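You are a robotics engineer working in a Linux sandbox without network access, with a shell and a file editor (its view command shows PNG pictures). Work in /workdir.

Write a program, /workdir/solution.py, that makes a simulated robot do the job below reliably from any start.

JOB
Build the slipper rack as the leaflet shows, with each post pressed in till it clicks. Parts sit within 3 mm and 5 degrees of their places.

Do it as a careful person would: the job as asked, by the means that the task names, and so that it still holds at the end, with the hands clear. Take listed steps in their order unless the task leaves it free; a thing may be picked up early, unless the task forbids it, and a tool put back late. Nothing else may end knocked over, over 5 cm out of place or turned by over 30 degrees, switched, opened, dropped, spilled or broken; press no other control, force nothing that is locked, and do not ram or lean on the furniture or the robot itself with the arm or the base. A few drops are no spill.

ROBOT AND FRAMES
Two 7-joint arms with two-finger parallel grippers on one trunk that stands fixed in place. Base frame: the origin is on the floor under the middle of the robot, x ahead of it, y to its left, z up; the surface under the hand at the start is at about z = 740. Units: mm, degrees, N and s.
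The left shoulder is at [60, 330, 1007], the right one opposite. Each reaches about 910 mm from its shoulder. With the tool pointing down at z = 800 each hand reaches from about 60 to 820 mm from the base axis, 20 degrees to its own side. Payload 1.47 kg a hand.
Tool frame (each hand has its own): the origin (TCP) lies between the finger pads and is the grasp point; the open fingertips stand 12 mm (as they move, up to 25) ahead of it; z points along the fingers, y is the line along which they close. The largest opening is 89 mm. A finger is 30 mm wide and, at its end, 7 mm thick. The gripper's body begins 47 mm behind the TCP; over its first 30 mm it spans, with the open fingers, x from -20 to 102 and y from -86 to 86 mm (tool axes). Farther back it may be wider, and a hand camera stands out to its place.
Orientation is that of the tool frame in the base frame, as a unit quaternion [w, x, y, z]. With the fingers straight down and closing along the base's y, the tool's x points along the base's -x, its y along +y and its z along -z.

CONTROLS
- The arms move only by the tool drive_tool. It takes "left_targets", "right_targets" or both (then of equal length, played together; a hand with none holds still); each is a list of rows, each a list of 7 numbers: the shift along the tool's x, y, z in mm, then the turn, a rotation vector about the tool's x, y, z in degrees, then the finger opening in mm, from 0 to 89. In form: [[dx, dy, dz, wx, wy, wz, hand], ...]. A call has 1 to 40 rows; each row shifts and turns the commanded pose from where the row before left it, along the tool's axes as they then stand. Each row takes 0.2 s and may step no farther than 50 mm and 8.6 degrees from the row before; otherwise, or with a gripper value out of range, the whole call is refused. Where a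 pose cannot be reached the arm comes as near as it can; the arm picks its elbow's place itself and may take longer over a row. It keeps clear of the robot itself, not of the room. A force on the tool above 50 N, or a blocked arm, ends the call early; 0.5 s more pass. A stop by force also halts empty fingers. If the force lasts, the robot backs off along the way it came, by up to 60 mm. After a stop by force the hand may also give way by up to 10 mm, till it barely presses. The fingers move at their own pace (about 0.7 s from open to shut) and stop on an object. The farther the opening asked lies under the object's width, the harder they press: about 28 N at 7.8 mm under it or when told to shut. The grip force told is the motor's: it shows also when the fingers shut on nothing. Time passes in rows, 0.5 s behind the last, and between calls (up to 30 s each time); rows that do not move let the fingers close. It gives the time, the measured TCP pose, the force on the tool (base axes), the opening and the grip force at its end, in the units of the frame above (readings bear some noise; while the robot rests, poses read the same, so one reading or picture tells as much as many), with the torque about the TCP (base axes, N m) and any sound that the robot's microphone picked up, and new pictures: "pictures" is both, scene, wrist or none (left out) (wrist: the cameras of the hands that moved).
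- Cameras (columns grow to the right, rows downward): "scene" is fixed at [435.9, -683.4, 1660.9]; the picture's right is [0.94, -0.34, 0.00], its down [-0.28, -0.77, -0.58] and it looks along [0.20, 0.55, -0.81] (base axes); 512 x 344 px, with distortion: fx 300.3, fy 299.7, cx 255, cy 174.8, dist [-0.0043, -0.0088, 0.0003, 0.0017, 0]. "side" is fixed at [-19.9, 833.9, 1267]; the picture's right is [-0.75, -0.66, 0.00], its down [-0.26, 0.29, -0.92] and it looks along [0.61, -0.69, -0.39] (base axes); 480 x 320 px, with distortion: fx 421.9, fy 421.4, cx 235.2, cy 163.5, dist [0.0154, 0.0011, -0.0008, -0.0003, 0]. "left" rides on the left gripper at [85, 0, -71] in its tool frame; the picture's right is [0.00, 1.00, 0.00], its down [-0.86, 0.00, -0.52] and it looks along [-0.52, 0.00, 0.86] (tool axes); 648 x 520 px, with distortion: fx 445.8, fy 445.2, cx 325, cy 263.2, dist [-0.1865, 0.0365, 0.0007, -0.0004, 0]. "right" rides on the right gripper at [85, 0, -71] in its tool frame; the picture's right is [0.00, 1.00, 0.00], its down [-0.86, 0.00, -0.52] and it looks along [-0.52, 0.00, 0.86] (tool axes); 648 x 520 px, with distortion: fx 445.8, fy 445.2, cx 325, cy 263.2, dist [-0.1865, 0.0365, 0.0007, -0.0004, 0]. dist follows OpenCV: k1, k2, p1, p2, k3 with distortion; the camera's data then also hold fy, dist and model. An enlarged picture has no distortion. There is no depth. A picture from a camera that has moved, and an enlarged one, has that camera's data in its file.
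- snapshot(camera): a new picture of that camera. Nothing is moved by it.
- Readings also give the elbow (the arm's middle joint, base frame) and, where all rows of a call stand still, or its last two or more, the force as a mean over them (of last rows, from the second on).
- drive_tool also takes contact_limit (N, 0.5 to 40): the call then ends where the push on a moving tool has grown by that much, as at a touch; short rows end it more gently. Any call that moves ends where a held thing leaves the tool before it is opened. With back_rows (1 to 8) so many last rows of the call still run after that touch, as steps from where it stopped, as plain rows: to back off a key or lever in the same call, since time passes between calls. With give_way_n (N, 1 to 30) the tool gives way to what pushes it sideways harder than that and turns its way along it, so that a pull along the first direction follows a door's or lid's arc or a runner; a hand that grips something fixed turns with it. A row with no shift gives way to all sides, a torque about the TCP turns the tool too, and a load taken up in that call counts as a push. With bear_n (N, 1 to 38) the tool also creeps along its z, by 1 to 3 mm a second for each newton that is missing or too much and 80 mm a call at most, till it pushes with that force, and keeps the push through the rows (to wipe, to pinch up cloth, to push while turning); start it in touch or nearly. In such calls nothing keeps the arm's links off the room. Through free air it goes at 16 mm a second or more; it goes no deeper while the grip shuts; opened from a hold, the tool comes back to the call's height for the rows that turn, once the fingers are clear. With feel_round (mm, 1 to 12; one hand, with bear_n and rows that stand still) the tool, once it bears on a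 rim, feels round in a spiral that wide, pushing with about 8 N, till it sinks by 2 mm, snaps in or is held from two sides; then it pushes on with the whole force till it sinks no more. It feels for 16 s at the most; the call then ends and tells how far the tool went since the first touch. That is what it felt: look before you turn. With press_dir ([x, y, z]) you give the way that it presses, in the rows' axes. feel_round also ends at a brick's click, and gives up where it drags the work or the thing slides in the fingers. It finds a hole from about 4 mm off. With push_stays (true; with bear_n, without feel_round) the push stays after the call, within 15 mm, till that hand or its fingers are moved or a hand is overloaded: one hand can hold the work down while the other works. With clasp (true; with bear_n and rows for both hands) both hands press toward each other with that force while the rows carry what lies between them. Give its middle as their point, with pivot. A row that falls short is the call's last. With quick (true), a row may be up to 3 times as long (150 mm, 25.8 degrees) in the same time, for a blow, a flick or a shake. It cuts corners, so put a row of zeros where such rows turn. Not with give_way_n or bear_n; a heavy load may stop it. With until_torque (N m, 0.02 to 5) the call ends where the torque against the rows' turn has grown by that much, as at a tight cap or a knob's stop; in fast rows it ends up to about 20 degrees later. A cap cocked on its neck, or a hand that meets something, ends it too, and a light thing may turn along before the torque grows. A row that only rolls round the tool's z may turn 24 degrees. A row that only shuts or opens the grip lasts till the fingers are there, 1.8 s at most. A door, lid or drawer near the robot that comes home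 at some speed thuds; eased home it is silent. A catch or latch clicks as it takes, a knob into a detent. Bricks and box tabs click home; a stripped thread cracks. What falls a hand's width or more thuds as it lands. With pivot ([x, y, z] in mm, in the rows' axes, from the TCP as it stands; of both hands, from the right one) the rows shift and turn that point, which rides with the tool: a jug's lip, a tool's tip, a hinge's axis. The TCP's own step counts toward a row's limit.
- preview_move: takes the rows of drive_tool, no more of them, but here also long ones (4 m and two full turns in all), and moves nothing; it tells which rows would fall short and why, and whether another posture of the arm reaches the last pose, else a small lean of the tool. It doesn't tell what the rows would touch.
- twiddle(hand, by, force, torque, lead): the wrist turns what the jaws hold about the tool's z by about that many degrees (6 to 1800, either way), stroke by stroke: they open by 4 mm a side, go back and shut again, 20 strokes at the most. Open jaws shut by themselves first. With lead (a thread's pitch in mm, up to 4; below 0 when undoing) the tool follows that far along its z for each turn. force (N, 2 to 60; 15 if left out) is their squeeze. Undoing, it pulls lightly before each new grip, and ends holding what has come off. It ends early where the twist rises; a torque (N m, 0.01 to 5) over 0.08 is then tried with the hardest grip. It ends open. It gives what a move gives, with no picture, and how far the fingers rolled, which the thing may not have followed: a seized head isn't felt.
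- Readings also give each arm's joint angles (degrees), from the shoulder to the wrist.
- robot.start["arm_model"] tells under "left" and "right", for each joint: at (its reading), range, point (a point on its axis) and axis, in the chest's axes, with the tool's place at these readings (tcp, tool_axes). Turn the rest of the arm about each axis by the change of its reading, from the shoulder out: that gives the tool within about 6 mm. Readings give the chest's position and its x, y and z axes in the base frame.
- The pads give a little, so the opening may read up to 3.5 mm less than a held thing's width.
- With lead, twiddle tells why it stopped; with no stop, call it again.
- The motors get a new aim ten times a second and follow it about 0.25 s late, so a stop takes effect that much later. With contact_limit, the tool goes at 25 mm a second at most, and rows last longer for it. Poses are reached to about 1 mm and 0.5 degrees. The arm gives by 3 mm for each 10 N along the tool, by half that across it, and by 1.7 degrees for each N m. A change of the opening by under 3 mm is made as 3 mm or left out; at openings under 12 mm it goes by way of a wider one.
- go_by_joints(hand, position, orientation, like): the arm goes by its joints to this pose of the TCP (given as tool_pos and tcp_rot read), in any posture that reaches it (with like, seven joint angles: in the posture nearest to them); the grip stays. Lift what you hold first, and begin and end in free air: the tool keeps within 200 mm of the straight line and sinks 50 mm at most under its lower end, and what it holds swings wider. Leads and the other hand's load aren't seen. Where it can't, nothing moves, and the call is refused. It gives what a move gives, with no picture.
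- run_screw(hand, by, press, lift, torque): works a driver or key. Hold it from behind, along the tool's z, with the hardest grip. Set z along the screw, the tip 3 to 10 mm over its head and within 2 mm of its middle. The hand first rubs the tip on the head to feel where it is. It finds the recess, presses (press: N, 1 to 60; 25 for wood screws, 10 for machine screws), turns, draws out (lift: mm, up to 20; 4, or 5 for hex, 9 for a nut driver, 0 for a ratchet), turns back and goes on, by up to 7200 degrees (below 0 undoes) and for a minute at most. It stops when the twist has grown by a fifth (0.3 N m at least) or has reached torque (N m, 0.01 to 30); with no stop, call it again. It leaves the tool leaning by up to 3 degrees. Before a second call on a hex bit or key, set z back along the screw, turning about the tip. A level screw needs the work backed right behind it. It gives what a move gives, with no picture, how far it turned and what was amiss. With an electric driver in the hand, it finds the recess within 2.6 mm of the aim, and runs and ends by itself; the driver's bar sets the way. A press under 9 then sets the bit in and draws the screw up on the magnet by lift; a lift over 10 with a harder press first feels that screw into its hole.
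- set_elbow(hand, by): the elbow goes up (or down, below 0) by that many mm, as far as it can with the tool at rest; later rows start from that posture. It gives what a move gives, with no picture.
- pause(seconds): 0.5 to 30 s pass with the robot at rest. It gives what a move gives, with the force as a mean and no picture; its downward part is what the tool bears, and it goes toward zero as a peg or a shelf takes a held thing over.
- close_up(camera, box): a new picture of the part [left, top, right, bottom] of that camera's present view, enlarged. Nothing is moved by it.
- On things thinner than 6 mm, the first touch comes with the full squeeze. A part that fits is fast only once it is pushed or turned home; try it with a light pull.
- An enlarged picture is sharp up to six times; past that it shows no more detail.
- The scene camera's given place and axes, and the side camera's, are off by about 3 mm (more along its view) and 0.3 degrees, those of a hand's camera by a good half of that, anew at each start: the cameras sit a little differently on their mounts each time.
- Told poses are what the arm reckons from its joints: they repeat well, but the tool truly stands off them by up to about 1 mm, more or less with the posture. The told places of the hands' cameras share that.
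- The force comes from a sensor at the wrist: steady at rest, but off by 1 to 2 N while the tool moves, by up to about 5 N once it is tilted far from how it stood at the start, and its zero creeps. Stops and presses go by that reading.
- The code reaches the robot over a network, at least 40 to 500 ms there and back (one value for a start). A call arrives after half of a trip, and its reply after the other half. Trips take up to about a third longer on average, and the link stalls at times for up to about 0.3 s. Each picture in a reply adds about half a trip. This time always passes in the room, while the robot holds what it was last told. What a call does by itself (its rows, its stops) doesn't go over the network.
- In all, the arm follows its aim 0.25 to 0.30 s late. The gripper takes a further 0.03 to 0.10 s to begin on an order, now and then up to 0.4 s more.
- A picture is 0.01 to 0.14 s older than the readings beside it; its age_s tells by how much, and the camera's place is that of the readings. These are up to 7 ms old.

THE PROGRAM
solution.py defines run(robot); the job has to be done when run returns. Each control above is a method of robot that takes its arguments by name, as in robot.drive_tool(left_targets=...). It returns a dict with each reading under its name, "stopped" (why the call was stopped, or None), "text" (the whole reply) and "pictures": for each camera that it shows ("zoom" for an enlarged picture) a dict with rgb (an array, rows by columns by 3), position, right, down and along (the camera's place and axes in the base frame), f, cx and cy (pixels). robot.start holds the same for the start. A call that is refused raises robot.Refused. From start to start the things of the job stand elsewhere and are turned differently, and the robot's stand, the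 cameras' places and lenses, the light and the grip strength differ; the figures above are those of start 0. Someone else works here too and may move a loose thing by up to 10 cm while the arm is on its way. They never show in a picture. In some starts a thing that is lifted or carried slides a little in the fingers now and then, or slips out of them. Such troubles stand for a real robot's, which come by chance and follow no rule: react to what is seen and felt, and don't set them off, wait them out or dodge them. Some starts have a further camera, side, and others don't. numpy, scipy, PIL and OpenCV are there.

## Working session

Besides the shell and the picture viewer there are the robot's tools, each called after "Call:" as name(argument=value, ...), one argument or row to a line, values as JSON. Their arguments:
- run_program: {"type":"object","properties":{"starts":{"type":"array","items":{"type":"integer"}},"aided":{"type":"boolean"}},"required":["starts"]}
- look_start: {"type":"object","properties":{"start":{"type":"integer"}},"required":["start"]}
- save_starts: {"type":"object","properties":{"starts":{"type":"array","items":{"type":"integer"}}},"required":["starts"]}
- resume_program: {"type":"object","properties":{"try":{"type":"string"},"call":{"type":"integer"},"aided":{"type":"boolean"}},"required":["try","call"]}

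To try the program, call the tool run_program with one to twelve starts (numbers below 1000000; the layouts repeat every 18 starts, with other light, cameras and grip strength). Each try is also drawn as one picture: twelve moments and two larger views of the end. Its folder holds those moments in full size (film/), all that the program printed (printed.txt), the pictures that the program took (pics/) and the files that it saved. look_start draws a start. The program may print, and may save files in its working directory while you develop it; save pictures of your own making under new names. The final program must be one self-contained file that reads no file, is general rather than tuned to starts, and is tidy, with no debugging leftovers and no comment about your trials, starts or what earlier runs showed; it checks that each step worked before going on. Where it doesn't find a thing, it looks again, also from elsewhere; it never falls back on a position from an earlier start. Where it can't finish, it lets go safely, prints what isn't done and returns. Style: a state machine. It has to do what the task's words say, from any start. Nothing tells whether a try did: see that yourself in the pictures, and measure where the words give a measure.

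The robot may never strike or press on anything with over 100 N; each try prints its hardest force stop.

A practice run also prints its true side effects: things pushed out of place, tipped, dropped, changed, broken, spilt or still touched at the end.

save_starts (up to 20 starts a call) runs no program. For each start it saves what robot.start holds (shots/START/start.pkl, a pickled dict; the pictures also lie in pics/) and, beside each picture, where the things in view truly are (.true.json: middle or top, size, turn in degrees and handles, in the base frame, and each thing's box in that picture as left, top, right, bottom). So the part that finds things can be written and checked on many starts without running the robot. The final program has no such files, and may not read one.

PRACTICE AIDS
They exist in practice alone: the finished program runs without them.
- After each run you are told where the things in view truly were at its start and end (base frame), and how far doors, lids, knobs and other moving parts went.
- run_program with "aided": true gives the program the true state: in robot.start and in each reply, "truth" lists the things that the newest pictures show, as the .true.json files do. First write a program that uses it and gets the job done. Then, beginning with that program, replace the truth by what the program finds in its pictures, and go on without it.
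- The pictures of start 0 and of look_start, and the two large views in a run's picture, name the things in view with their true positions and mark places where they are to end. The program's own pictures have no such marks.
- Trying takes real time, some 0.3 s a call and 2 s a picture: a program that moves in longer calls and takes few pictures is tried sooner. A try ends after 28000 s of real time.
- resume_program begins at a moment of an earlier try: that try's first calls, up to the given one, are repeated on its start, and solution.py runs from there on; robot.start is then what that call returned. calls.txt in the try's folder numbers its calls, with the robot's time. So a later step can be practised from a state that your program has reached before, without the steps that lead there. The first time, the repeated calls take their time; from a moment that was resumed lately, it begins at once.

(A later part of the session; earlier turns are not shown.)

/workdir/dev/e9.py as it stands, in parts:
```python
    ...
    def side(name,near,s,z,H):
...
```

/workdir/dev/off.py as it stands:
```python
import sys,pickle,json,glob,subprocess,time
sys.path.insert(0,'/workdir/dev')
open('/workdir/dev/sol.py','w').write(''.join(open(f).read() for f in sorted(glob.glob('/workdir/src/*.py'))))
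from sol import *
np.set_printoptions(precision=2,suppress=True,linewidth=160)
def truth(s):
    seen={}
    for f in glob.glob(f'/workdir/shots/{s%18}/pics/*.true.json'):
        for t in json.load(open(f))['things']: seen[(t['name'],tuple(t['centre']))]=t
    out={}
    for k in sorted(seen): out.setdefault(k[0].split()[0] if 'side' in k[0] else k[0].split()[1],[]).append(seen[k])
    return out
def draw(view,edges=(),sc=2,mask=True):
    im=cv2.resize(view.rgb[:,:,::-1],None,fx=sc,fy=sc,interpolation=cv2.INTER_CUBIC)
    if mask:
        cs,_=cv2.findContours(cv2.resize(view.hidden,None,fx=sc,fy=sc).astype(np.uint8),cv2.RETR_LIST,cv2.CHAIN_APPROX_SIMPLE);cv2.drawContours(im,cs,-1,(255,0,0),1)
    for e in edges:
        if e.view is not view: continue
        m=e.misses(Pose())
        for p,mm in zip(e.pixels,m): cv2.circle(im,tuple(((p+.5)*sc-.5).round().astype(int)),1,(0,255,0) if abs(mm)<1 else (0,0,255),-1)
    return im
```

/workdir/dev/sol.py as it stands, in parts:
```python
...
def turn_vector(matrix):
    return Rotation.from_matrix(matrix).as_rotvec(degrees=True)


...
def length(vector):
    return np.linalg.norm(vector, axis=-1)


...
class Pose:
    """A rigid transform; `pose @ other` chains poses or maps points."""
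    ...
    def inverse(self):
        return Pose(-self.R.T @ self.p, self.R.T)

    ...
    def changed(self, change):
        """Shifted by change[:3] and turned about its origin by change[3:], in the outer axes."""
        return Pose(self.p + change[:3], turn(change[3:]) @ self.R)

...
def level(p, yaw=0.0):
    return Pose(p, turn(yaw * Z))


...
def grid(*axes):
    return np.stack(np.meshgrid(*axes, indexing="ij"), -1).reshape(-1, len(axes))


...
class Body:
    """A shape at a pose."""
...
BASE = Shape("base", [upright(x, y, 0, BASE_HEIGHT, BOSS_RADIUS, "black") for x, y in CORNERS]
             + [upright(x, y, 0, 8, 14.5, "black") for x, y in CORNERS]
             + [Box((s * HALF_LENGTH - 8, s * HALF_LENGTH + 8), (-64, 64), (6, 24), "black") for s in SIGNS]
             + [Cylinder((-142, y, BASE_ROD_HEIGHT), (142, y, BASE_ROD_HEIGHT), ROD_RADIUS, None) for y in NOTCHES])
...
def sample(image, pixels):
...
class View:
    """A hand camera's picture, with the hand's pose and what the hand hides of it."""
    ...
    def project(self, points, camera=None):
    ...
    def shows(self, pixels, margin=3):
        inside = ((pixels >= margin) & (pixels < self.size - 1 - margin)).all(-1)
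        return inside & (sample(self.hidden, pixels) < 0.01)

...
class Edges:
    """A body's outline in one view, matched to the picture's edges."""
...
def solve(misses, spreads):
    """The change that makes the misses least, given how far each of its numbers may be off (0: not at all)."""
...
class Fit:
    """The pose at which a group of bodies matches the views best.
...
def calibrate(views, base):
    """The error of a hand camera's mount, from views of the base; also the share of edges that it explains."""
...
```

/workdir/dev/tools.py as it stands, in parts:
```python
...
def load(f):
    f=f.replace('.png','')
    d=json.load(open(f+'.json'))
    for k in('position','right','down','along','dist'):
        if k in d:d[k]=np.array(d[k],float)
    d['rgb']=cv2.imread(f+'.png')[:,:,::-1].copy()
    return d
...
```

View /workdir/v/a.png

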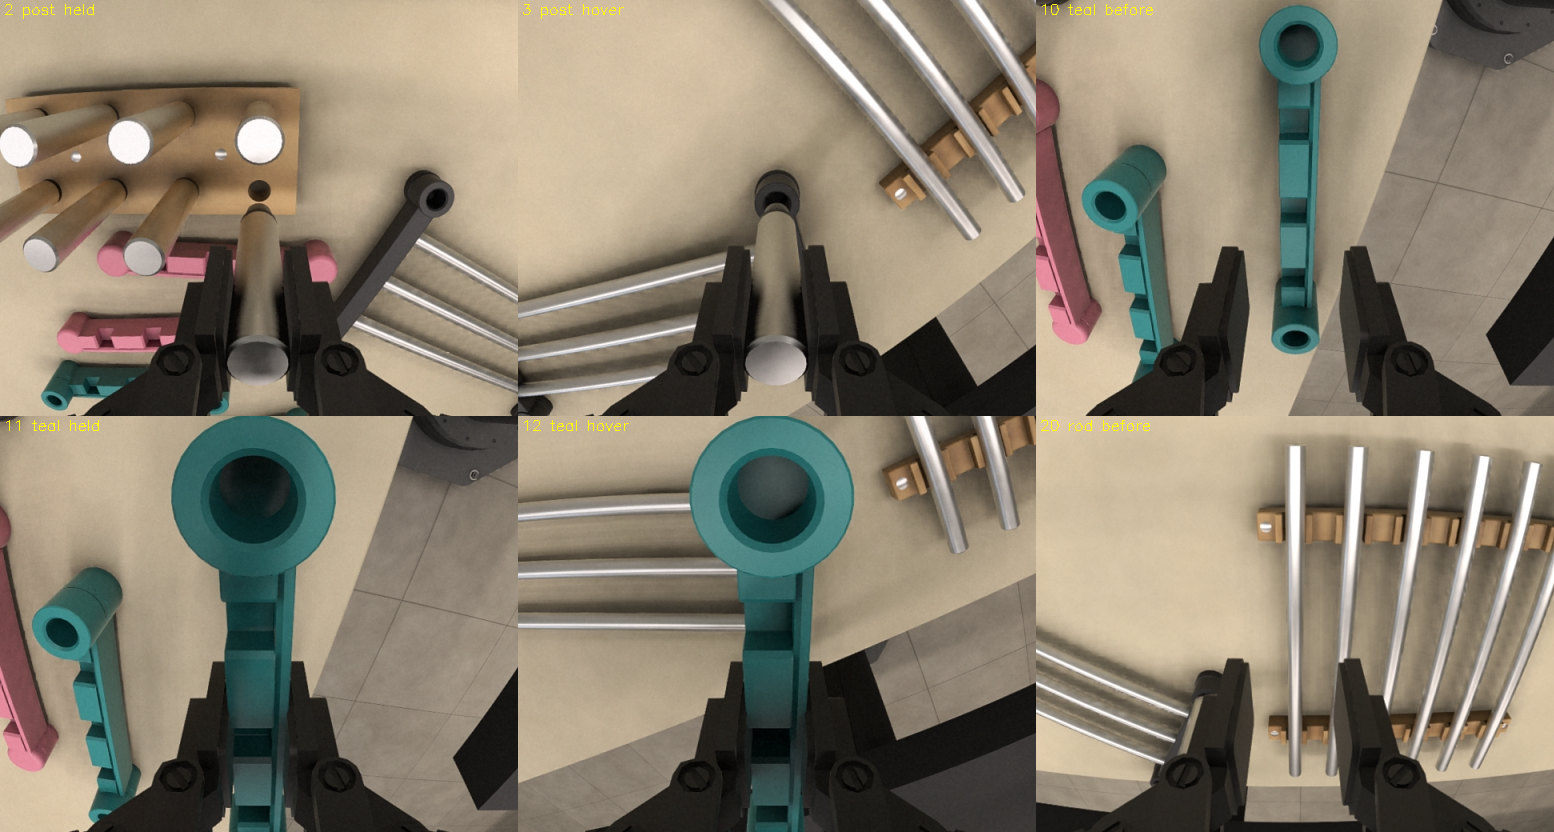

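```bash
cd /workdir; cat > dev/t2.py <<'E'
from off import *
CELL=2.0;XS=np.arange(280,1100,CELL);YS=np.arange(-680,860,CELL)
ims=[]
for s in(0,5,7,9):
    d=pickle.load(open(f'runs/008_start{s}/views.pkl','rb'))
    vs=[View(v[5],Pose(),v[4]) for v in d if v[0]=='survey']
    P=grid(XS,YS,[752.]);acc=np.zeros((len(P),3));W=np.zeros(len(P))
    for v in vs:
        px=v.project(P);w=v.shows(px)/(1+length(px-v.centre)/100)**8
        acc+=sample(v.image,px)*w[:,None];W+=w
    im=(acc/np.maximum(W,1e-12)[:,None]).reshape(len(XS),len(YS),3)[::-1,::-1]
    ims.append(np.clip(im[:,:,::-1]*170,0,255).astype(np.uint8))
cv2.imwrite('v/a.png',np.vstack([np.hstack(ims[:2]),np.hstack(ims[2:])]))
E
python dev/t2.py
```

```text
(no output)
```

View /workdir/v/a.png

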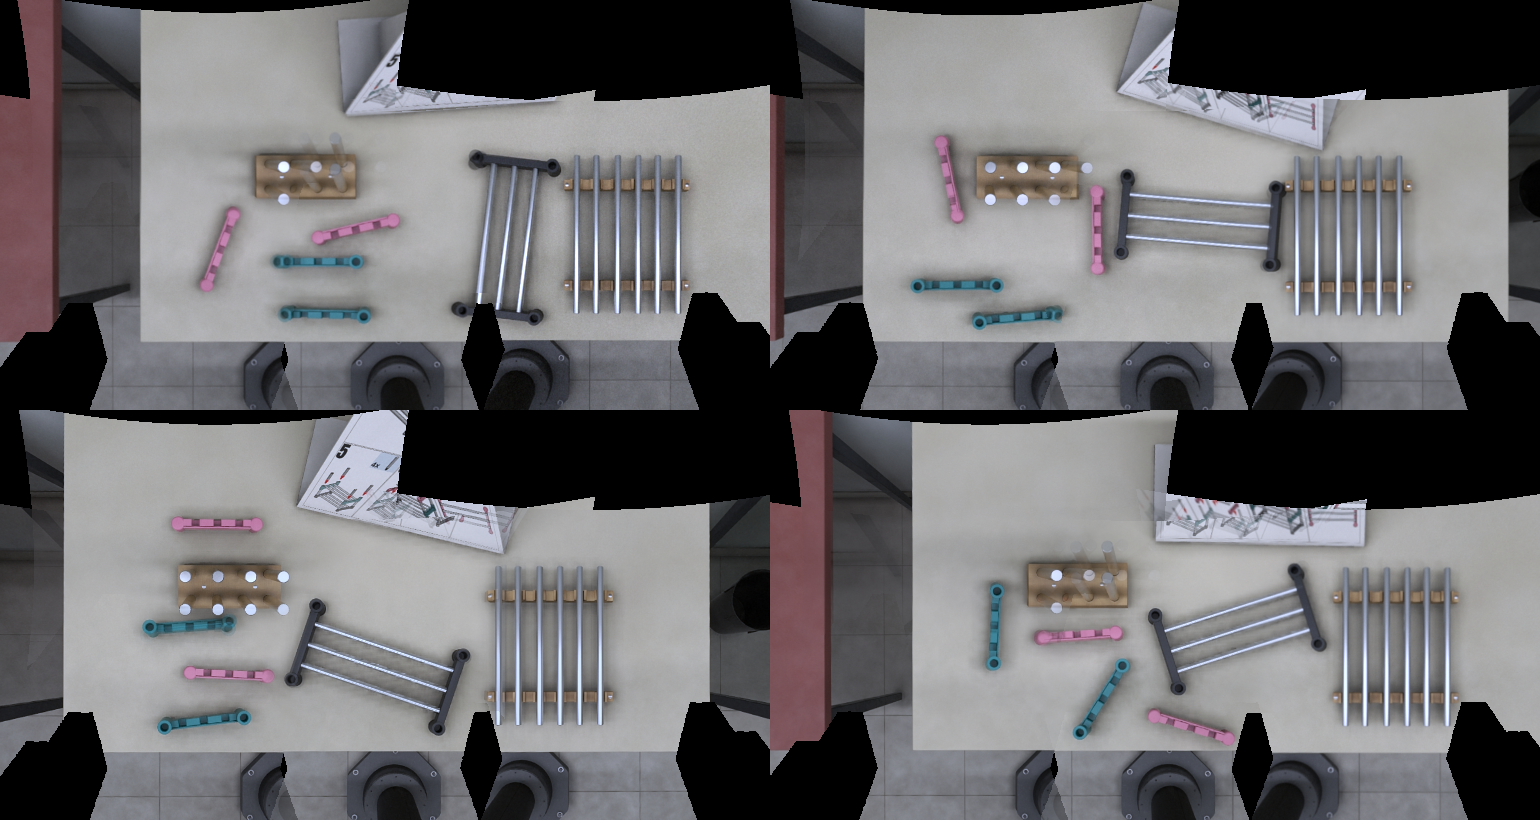

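```bash
cd /workdir; cat > dev/t3.py <<'E'
from off import *
for s in(0,5,7,8,9,12,15,17):
    d=pickle.load(open(f'runs/008_start{s}/views.pkl','rb'));T=truth(s)['base'][0]
    b=level([*T['centre'][:2],740],T['yaw'])
    for side in('left','right'):
        dd=[v for v in d if v[1]==side]
        vs=[View(v[5],Pose(),v[4]) for v in dd]
        cal=[v for v,e in zip(vs,dd) if e[0]=='cal']
        m,share=calibrate(cal,b)
        out=[]
        for v,e in zip(vs,dd):
            v.camera=v.told@m
            f=Fit([v],[(Body(BASE,Pose()),'black')],b,[8,8,5,2,2,2],reach=14)
            if f.matched>250: out.append(e[0][0]+str(f.change[:5].round(1)).replace('. ','.0').replace('  ',' '))
        j=np.array([np.r_[v.tool.p-e[2],turn_vector(v.tool.R@e[3].T)] for v,e in zip(vs,dd)])
        print(s,side[0],*out,'jit',j.std(0).round(2))
E
python dev/t3.py
```

```text
0 l jit [0.22 0.19 0.15 0.03 0.05 0.05]
0 r c[ 0.5 -0.5 -0.0 0.0 -0.0] c[ 0.6 -0.3 0.3 0.0 0.0] jit [0.13 0.15 0.17 0.05 0.03 0.06]
5 l s[-0.5 -0.4 -0.1 -0.3 0.1] c[-0.6 -0.0 -0.2 -0.2 0.1] jit [0.13 0.2  0.16 0.03 0.05 0.03]
5 r c[ 0.4 -1.3 0.1 -0.1 0.0] c[ 0.5 -1.4 0.4 -0.1 0.1] jit [0.23 0.13 0.09 0.03 0.08 0.06]
7 l s[ 1.0 6.0 0.4 0.7 -0.1] c[ 1.3 3.6 0.1 0.4 -0.2] c[ 1.3 3.4 0.2 0.6 -0.3] jit [0.31 0.22 0.13 0.03 0.06 0.02]
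7 r c[-0.9 1.0 -0.2 0.2 0.0] jit [0.13 0.22 0.21 0.06 0.02 0.03]
8 l s[ 1.1 0.4 0.1 -0.0 0.0] c[ 0.8 0.1 0.0 -0.0 0.1] jit [0.19 0.18 0.02 0.04 0.04 0.03]
8 r c[ 0.1 0.3 0.1 0.0 -0.1] jit [0.22 0.13 0.16 0.03 0.06 0.06]
9 l s[ 0.6 -0.9 -0.0 -0.1 -0.0] c[-0.2 -0.8 -0.4 -0.1 0.1] jit [0.15 0.16 0.18 0.03 0.07 0.05]
9 r c[ 0.0 1.6 0.1 -0.0 -0.0] jit [0.19 0.14 0.15 0.07 0.05 0.05]
12 l s[-0.5 1.0 -0.5 -0.0 0.1] c[-0.5 1.1 -0.1 0.0 0.1] jit [0.36 0.09 0.2  0.02 0.04 0.04]
12 r jit [0.29 0.14 0.18 0.04 0.02 0.03]
15 l s[-0.9 -0.3 -0.6 -0.1 0.3] c[-0.2 -0.4 -0.3 -0.2 -0.1] c[-0.3 -0.0 -0.4 -0.1 0.3] jit [0.24 0.16 0.11 0.04 0.03 0.03]
15 r c[-0.7 -0.9 -0.4 -0.1 0.1] c[-0.8 -0.8 -0.1 -0.1 0.1] jit [0.23 0.13 0.15 0.03 0.03 0.03]
17 l c[-0.1 -0.6 -0.5 0.2 -0.2] c[-0.4 0.4 -0.5 0.0 -0.0] jit [0.22 0.2  0.13 0.07 0.04 0.06]
17 r c[ 2.0 0.9 0.2 0.1 -0.1] c[ 2.3 0.7 0.2 -0.1 -0.0] c[ 2.3 0.8 0.5 0.0 -0.0] jit [0.18 0.14 0.15 0.07 0.03 0.02]
```

```bash
cd /workdir; cat > dev/t3.py <<'E'
from off import *
def calibrate(views, base):
    def cam(v,c): return v.tool.changed(np.r_[0,0,0,c[6:8],0])@v.tool.inverse()@v.told@Pose().changed(c[:6])
    def bp(c): return base.changed(np.r_[c[8:10],0,0,0,c[10]])
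    def misses(c):
        return np.concatenate([e.misses(bp(c) @ pose.inverse(), cam(e.view,c)) for e in edges]) - c[11]
    c = np.zeros(12)
    for search in (10, 6, 4, 3):
        pose=bp(c)
        for v in views: v.camera = cam(v,c)
        edges = [Edges(v, Body(BASE, pose), "black", (), search) for v in views]
        c = solve(misses, [0.6, 0.6, 0.6, 0.05, 0.05, 0.05, .05,.05, 5, 5, 2, 0.2])
    m=misses(c)
    return c,(np.abs(m)<1).mean(),np.median(np.abs(m))
for s in(0,5,7,8,9,12,15,17):
    d=pickle.load(open(f'runs/008_start{s}/views.pkl','rb'));T=truth(s)['base'][0]
    b=level([*T['centre'][:2],740],T['yaw'])
    for side in('left','right'):
        for tags in(('cal',),('cal','survey')):
            vs=[View(v[5],Pose(),v[4]) for v in d if v[1]==side and v[0] in tags]
            c,sh,md=calibrate(vs,b);print(s,side[0],len(vs),c[:3],c[3:6],'tilt',c[6:8],'base',c[8:11],'%.2f %.2f'%(sh,md))
E
python dev/t3.py
```

```text
0 l 4 [ 2.34  0.77 -1.69] [-0.04 -0.02 -0.01] tilt [-0.03 -0.09] base [0.25 0.58 0.42] 0.93 0.25
0 l 7 [ 2.6   0.53 -1.78] [-0.09 -0.08  0.05] tilt [ 0.04 -0.07] base [-0.    0.79  0.34] 0.94 0.22
0 r 4 [ 0.75  1.66 -0.52] [-0.1   0.04 -0.07] tilt [-0.01  0.08] base [ 0.1  -0.55  0.2 ] 0.94 0.17
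0 r 5 [ 0.7   1.57 -0.54] [-0.12  0.05 -0.11] tilt [-0.03  0.08] base [ 0.07 -0.65  0.23] 0.95 0.16
5 l 4 [ 0.55  0.59 -3.61] [-0.05  0.02 -0.18] tilt [ 0.06 -0.09] base [-0.18  0.11  0.27] 0.98 0.21
5 l 7 [ 1.05  0.57 -3.6 ] [-0.06 -0.04 -0.23] tilt [ 0.1  -0.07] base [-0.25  0.39  0.31] 0.99 0.19
5 r 4 [-1.42 -0.29  2.37] [-0.08 -0.05  0.07] tilt [0.04 0.05] base [ 0.12 -1.14  0.33] 0.97 0.17
5 r 5 [-1.42 -0.28  2.37] [-0.07 -0.05  0.07] tilt [0.04 0.05] base [ 0.13 -1.14  0.33] 0.97 0.16
7 l 4 [1.2  0.74 3.13] [-0.09 -0.11  0.31] tilt [-0.14  0.13] base [ 0.85  3.02 -0.12] 0.99 0.18
7 l 7 [0.72 0.91 3.21] [-0.07  0.1  -0.03] tilt [-0.32  0.05] base [1.   2.01 0.31] 0.80 0.31
7 r 4 [-0.06  0.21  0.55] [-0.12  0.05  0.03] tilt [-0.09  0.03] base [-1.12  0.67  0.52] 0.98 0.20
7 r 5 [-0.45  0.62  0.64] [-0.05  0.15 -0.1 ] tilt [-0.15 -0.04] base [-0.93  0.48  0.67] 0.97 0.20
8 l 4 [0.06 0.52 0.45] [ 0.07 -0.01  0.07] tilt [ 0.01 -0.01] base [ 0.84  0.15 -0.1 ] 0.99 0.13
8 l 7 [-0.26  0.49  0.5 ] [0.06 0.02 0.13] tilt [0.03 0.04] base [ 0.61  0.26 -0.15] 0.99 0.16
8 r 4 [ 0.33 -0.62  2.93] [-0.01  0.02  0.06] tilt [-0.03  0.06] base [-0.24  0.28 -0.33] 0.98 0.16
8 r 5 [ 0.29 -0.45  2.88] [ 0.01  0.05 -0.04] tilt [-0.05  0.07] base [-0.35  0.26 -0.22] 0.98 0.17
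9 l 4 [-0.45  2.07  0.17] [-0.08  0.01 -0.04] tilt [-0.05 -0.1 ] base [ 0.49 -1.06 -0.06] 0.99 0.18
9 l 7 [-0.33  2.32 -0.01] [-0.05 -0.05  0.11] tilt [-0.01 -0.04] base [ 0.12 -1.02 -0.23] 0.97 0.23
9 r 4 [ 0.38 -0.88  0.05] [ 0.12  0.14 -0.24] tilt [-0.   -0.01] base [ 0.48  1.64 -0.12] 1.00 0.18
9 r 5 [ 0.39 -0.9   0.04] [ 0.12  0.14 -0.24] tilt [ 0.01 -0.02] base [ 0.49  1.72 -0.12] 1.00 0.18
12 l 4 [ 1.28  0.58 -2.56] [ 0.01  0.13 -0.03] tilt [-0.01 -0.06] base [-0.28  1.08  0.22] 0.99 0.16
12 l 7 [ 1.18  0.81 -2.44] [0.04 0.1  0.09] tilt [ 0.05 -0.03] base [-0.39  1.44  0.09] 0.99 0.17
12 r 4 [0.92 0.98 0.9 ] [-0.1   0.02  0.03] tilt [-0.03 -0.03] base [0.11 0.57 0.08] 0.98 0.20
12 r 5 [1.   1.01 0.85] [-0.09  0.02  0.  ] tilt [-0.03 -0.  ] base [-0.05  0.61  0.11] 0.98 0.20
15 l 4 [ 0.15  1.9  -4.15] [-0.01 -0.03 -0.08] tilt [ 0.01 -0.13] base [ 0.4  -0.19 -0.23] 0.99 0.17
15 l 7 [ 0.45  2.21 -4.08] [ 0.05 -0.07 -0.09] tilt [ 0.07 -0.18] base [ 0.72  0.15 -0.24] 0.99 0.17
15 r 4 [-0.    2.04  0.01] [ 0.03 -0.15 -0.14] tilt [ 0.12 -0.16] base [ 0.07 -0.21 -0.15] 0.97 0.21
15 r 5 [0.08 2.1  0.06] [ 0.04 -0.19 -0.09] tilt [ 0.13 -0.17] base [ 0.18 -0.2  -0.21] 0.97 0.22
17 l 4 [ 1.08  0.35 -3.74] [0.14 0.05 0.02] tilt [-0.05  0.01] base [-0.2  -0.28  0.55] 0.98 0.23
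17 l 7 [ 0.76  0.38 -3.79] [0.14 0.07 0.12] tilt [-0.05 -0.01] base [-0.1  -0.2   0.46] 0.98 0.19
17 r 4 [ 0.95 -0.01 -1.23] [-0.21  0.07  0.08] tilt [-0.05  0.07] base [1.82 0.46 0.42] 0.98 0.19
17 r 5 [ 0.92 -0.01 -1.23] [-0.21  0.07  0.09] tilt [-0.05  0.07] base [1.81 0.45 0.41] 0.98 0.18
```

```bash
cd /workdir; sed -i 's/\[0.6, 0.6, 0.6, 0.05, 0.05, 0.05, .05,.05, 5, 5, 2, 0.2\]/[2,2,2,.2,.2,.2,.3,.3, 5, 5, 2, 0.2]/; s/for search in (10, 6, 4, 3)/for search in (10, 8, 6, 4, 3)/; s/for s in(0,5,7,8,9,12,15,17)/for s in(0,7,9,15,17)/' dev/t3.py; python dev/t3.py; grep cal runs/008_start7/log.txt | cut -c1-200
```

```text
0 l 4 [ 2.68  0.8  -1.69] [-0.04 -0.07 -0.04] tilt [ 0.01 -0.1 ] base [0.32 0.78 0.43] 0.93 0.23
0 l 7 [ 2.75  0.39 -1.82] [-0.11 -0.1   0.06] tilt [ 0.05 -0.09] base [0.1  0.86 0.34] 0.94 0.21
0 r 4 [ 0.87  1.46 -0.59] [-0.13  0.04 -0.14] tilt [-0.01  0.14] base [-0.25 -0.6   0.27] 0.94 0.16
0 r 5 [ 0.82  1.61 -0.56] [-0.11  0.04 -0.12] tilt [-0.04  0.11] base [-0.07 -0.71  0.25] 0.95 0.16
7 l 4 [1.8 0.7 3.1] [-0.09 -0.2   0.38] tilt [-0.4   0.31] base [-0.17  1.41 -0.19] 0.99 0.14
7 l 7 [1.28 1.01 3.27] [-0.05 -0.07  0.25] tilt [-0.71  0.28] base [-0.29 -0.43 -0.04] 0.92 0.32
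7 r 4 [-0.17 -0.37  0.36] [-0.21  0.05  0.11] tilt [-0.14  0.01] base [-1.01  0.32  0.45] 0.98 0.18
7 r 5 [-0.56  0.48  0.52] [-0.07  0.16 -0.09] tilt [-0.21 -0.1 ] base [-0.66  0.1   0.66] 0.98 0.19
9 l 4 [-0.35  1.7   0.36] [-0.13  0.01 -0.09] tilt [-0.06 -0.21] base [ 1.08 -1.05 -0.02] 0.99 0.16
9 l 7 [-0.35  2.51  0.02] [-0.03 -0.05  0.14] tilt [-0.02 -0.03] base [ 0.04 -1.12 -0.25] 0.97 0.23
9 r 4 [ 0.72 -0.48  0.15] [ 0.18  0.12 -0.35] tilt [ 0.01 -0.03] base [ 0.53  1.73 -0.03] 1.00 0.17
9 r 5 [ 0.35 -0.49  0.17] [ 0.19  0.16 -0.31] tilt [ 0.05 -0.04] base [ 0.57  1.96 -0.06] 1.00 0.17
15 l 4 [ 0.67  2.19 -4.11] [ 0.04 -0.09 -0.15] tilt [ 0.04 -0.18] base [ 0.76  0.   -0.18] 0.99 0.16
15 l 7 [ 0.42  2.19 -4.13] [ 0.04 -0.07 -0.09] tilt [ 0.11 -0.22] base [ 0.99  0.37 -0.25] 0.99 0.16
15 r 4 [0.2  2.31 0.38] [ 0.08 -0.16 -0.22] tilt [ 0.18 -0.23] base [ 0.44  0.2  -0.08] 0.97 0.18
15 r 5 [0.27 2.27 0.36] [ 0.07 -0.2  -0.13] tilt [ 0.16 -0.24] base [ 0.56  0.   -0.18] 0.97 0.19
17 l 4 [ 1.15  1.24 -3.63] [ 0.27  0.05 -0.01] tilt [-0.11 -0.  ] base [-0.13 -0.57  0.58] 0.98 0.21
17 l 7 [ 0.64  0.87 -3.75] [0.21 0.08 0.13] tilt [-0.07  0.03] base [-0.27 -0.29  0.45] 0.98 0.18
17 r 4 [ 0.82 -0.91 -1.54] [-0.34  0.08  0.11] tilt [-0.1   0.11] base [1.56 0.18 0.39] 0.98 0.17
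17 r 5 [ 0.9  -0.82 -1.48] [-0.32  0.06  0.14] tilt [-0.1   0.09] base [1.67 0.2  0.36] 0.98 0.16
cal t 25.8 [580.3, 98.3, 1018.8] F [-0.3, -0.3, -0.1] T [0.05, -0.05, 0.01] w 88.8 0.1 q [6, 20, 23, 84, -8, 77, 5] el 1266  
cal t 30.3 [581.4, 98.3, 1020.1] F [-0.1, -0.4, -0.2] T [0.05, -0.02, 0.0] w 88.8 0.1 q [-5, 22, 37, 84, -13, 78, -102] el 1262  
cal t 37.7 [582.0, 97.8, 1020.5] F [-0.2, -0.1, 0.0] T [0.02, -0.02, 0.0] w 88.8 0.0 q [18, 19, 7, 84, -2, 77, 111] el 1268  
cal t 42.4 [525.7, 122.7, 1039.5] F [-0.7, 0.1, -2.1] T [-0.08, -0.26, 0.02] w 88.8 0.0 q [19, -16, 5, 136, 3, 25, -2] el 1303  
cal t 50.1 [520.9, 51.7, 1016.9] F [-0.2, -0.1, -0.4] T [0.02, -0.01, 0.0] w 88.8 0.0 q [23, 27, 23, 75, -10, 80, 6] el 1247  
cal t 54.8 [524.1, 50.5, 1019.9] F [-0.2, 0.1, -0.5] T [-0.02, -0.03, -0.01] w 88.8 0.2 q [35, 26, 6, 74, -3, 80, 111] el 1249  
cal t 62.2 [524.6, 50.6, 1019.8] F [-0.1, -0.2, -0.3] T [0.02, 0.0, 0.0] w 88.8 0.1 q [13, 30, 38, 74, -18, 82, -100] el 1240  
cal t 67.2 [477.6, 12.1, 1040.3] F [-0.1, 0.1, -0.2] T [0.01, 0.0, -0.02] w 88.8 0.1 q [6, -12, 32, 130, 14, 26, -10] el 1302  
```

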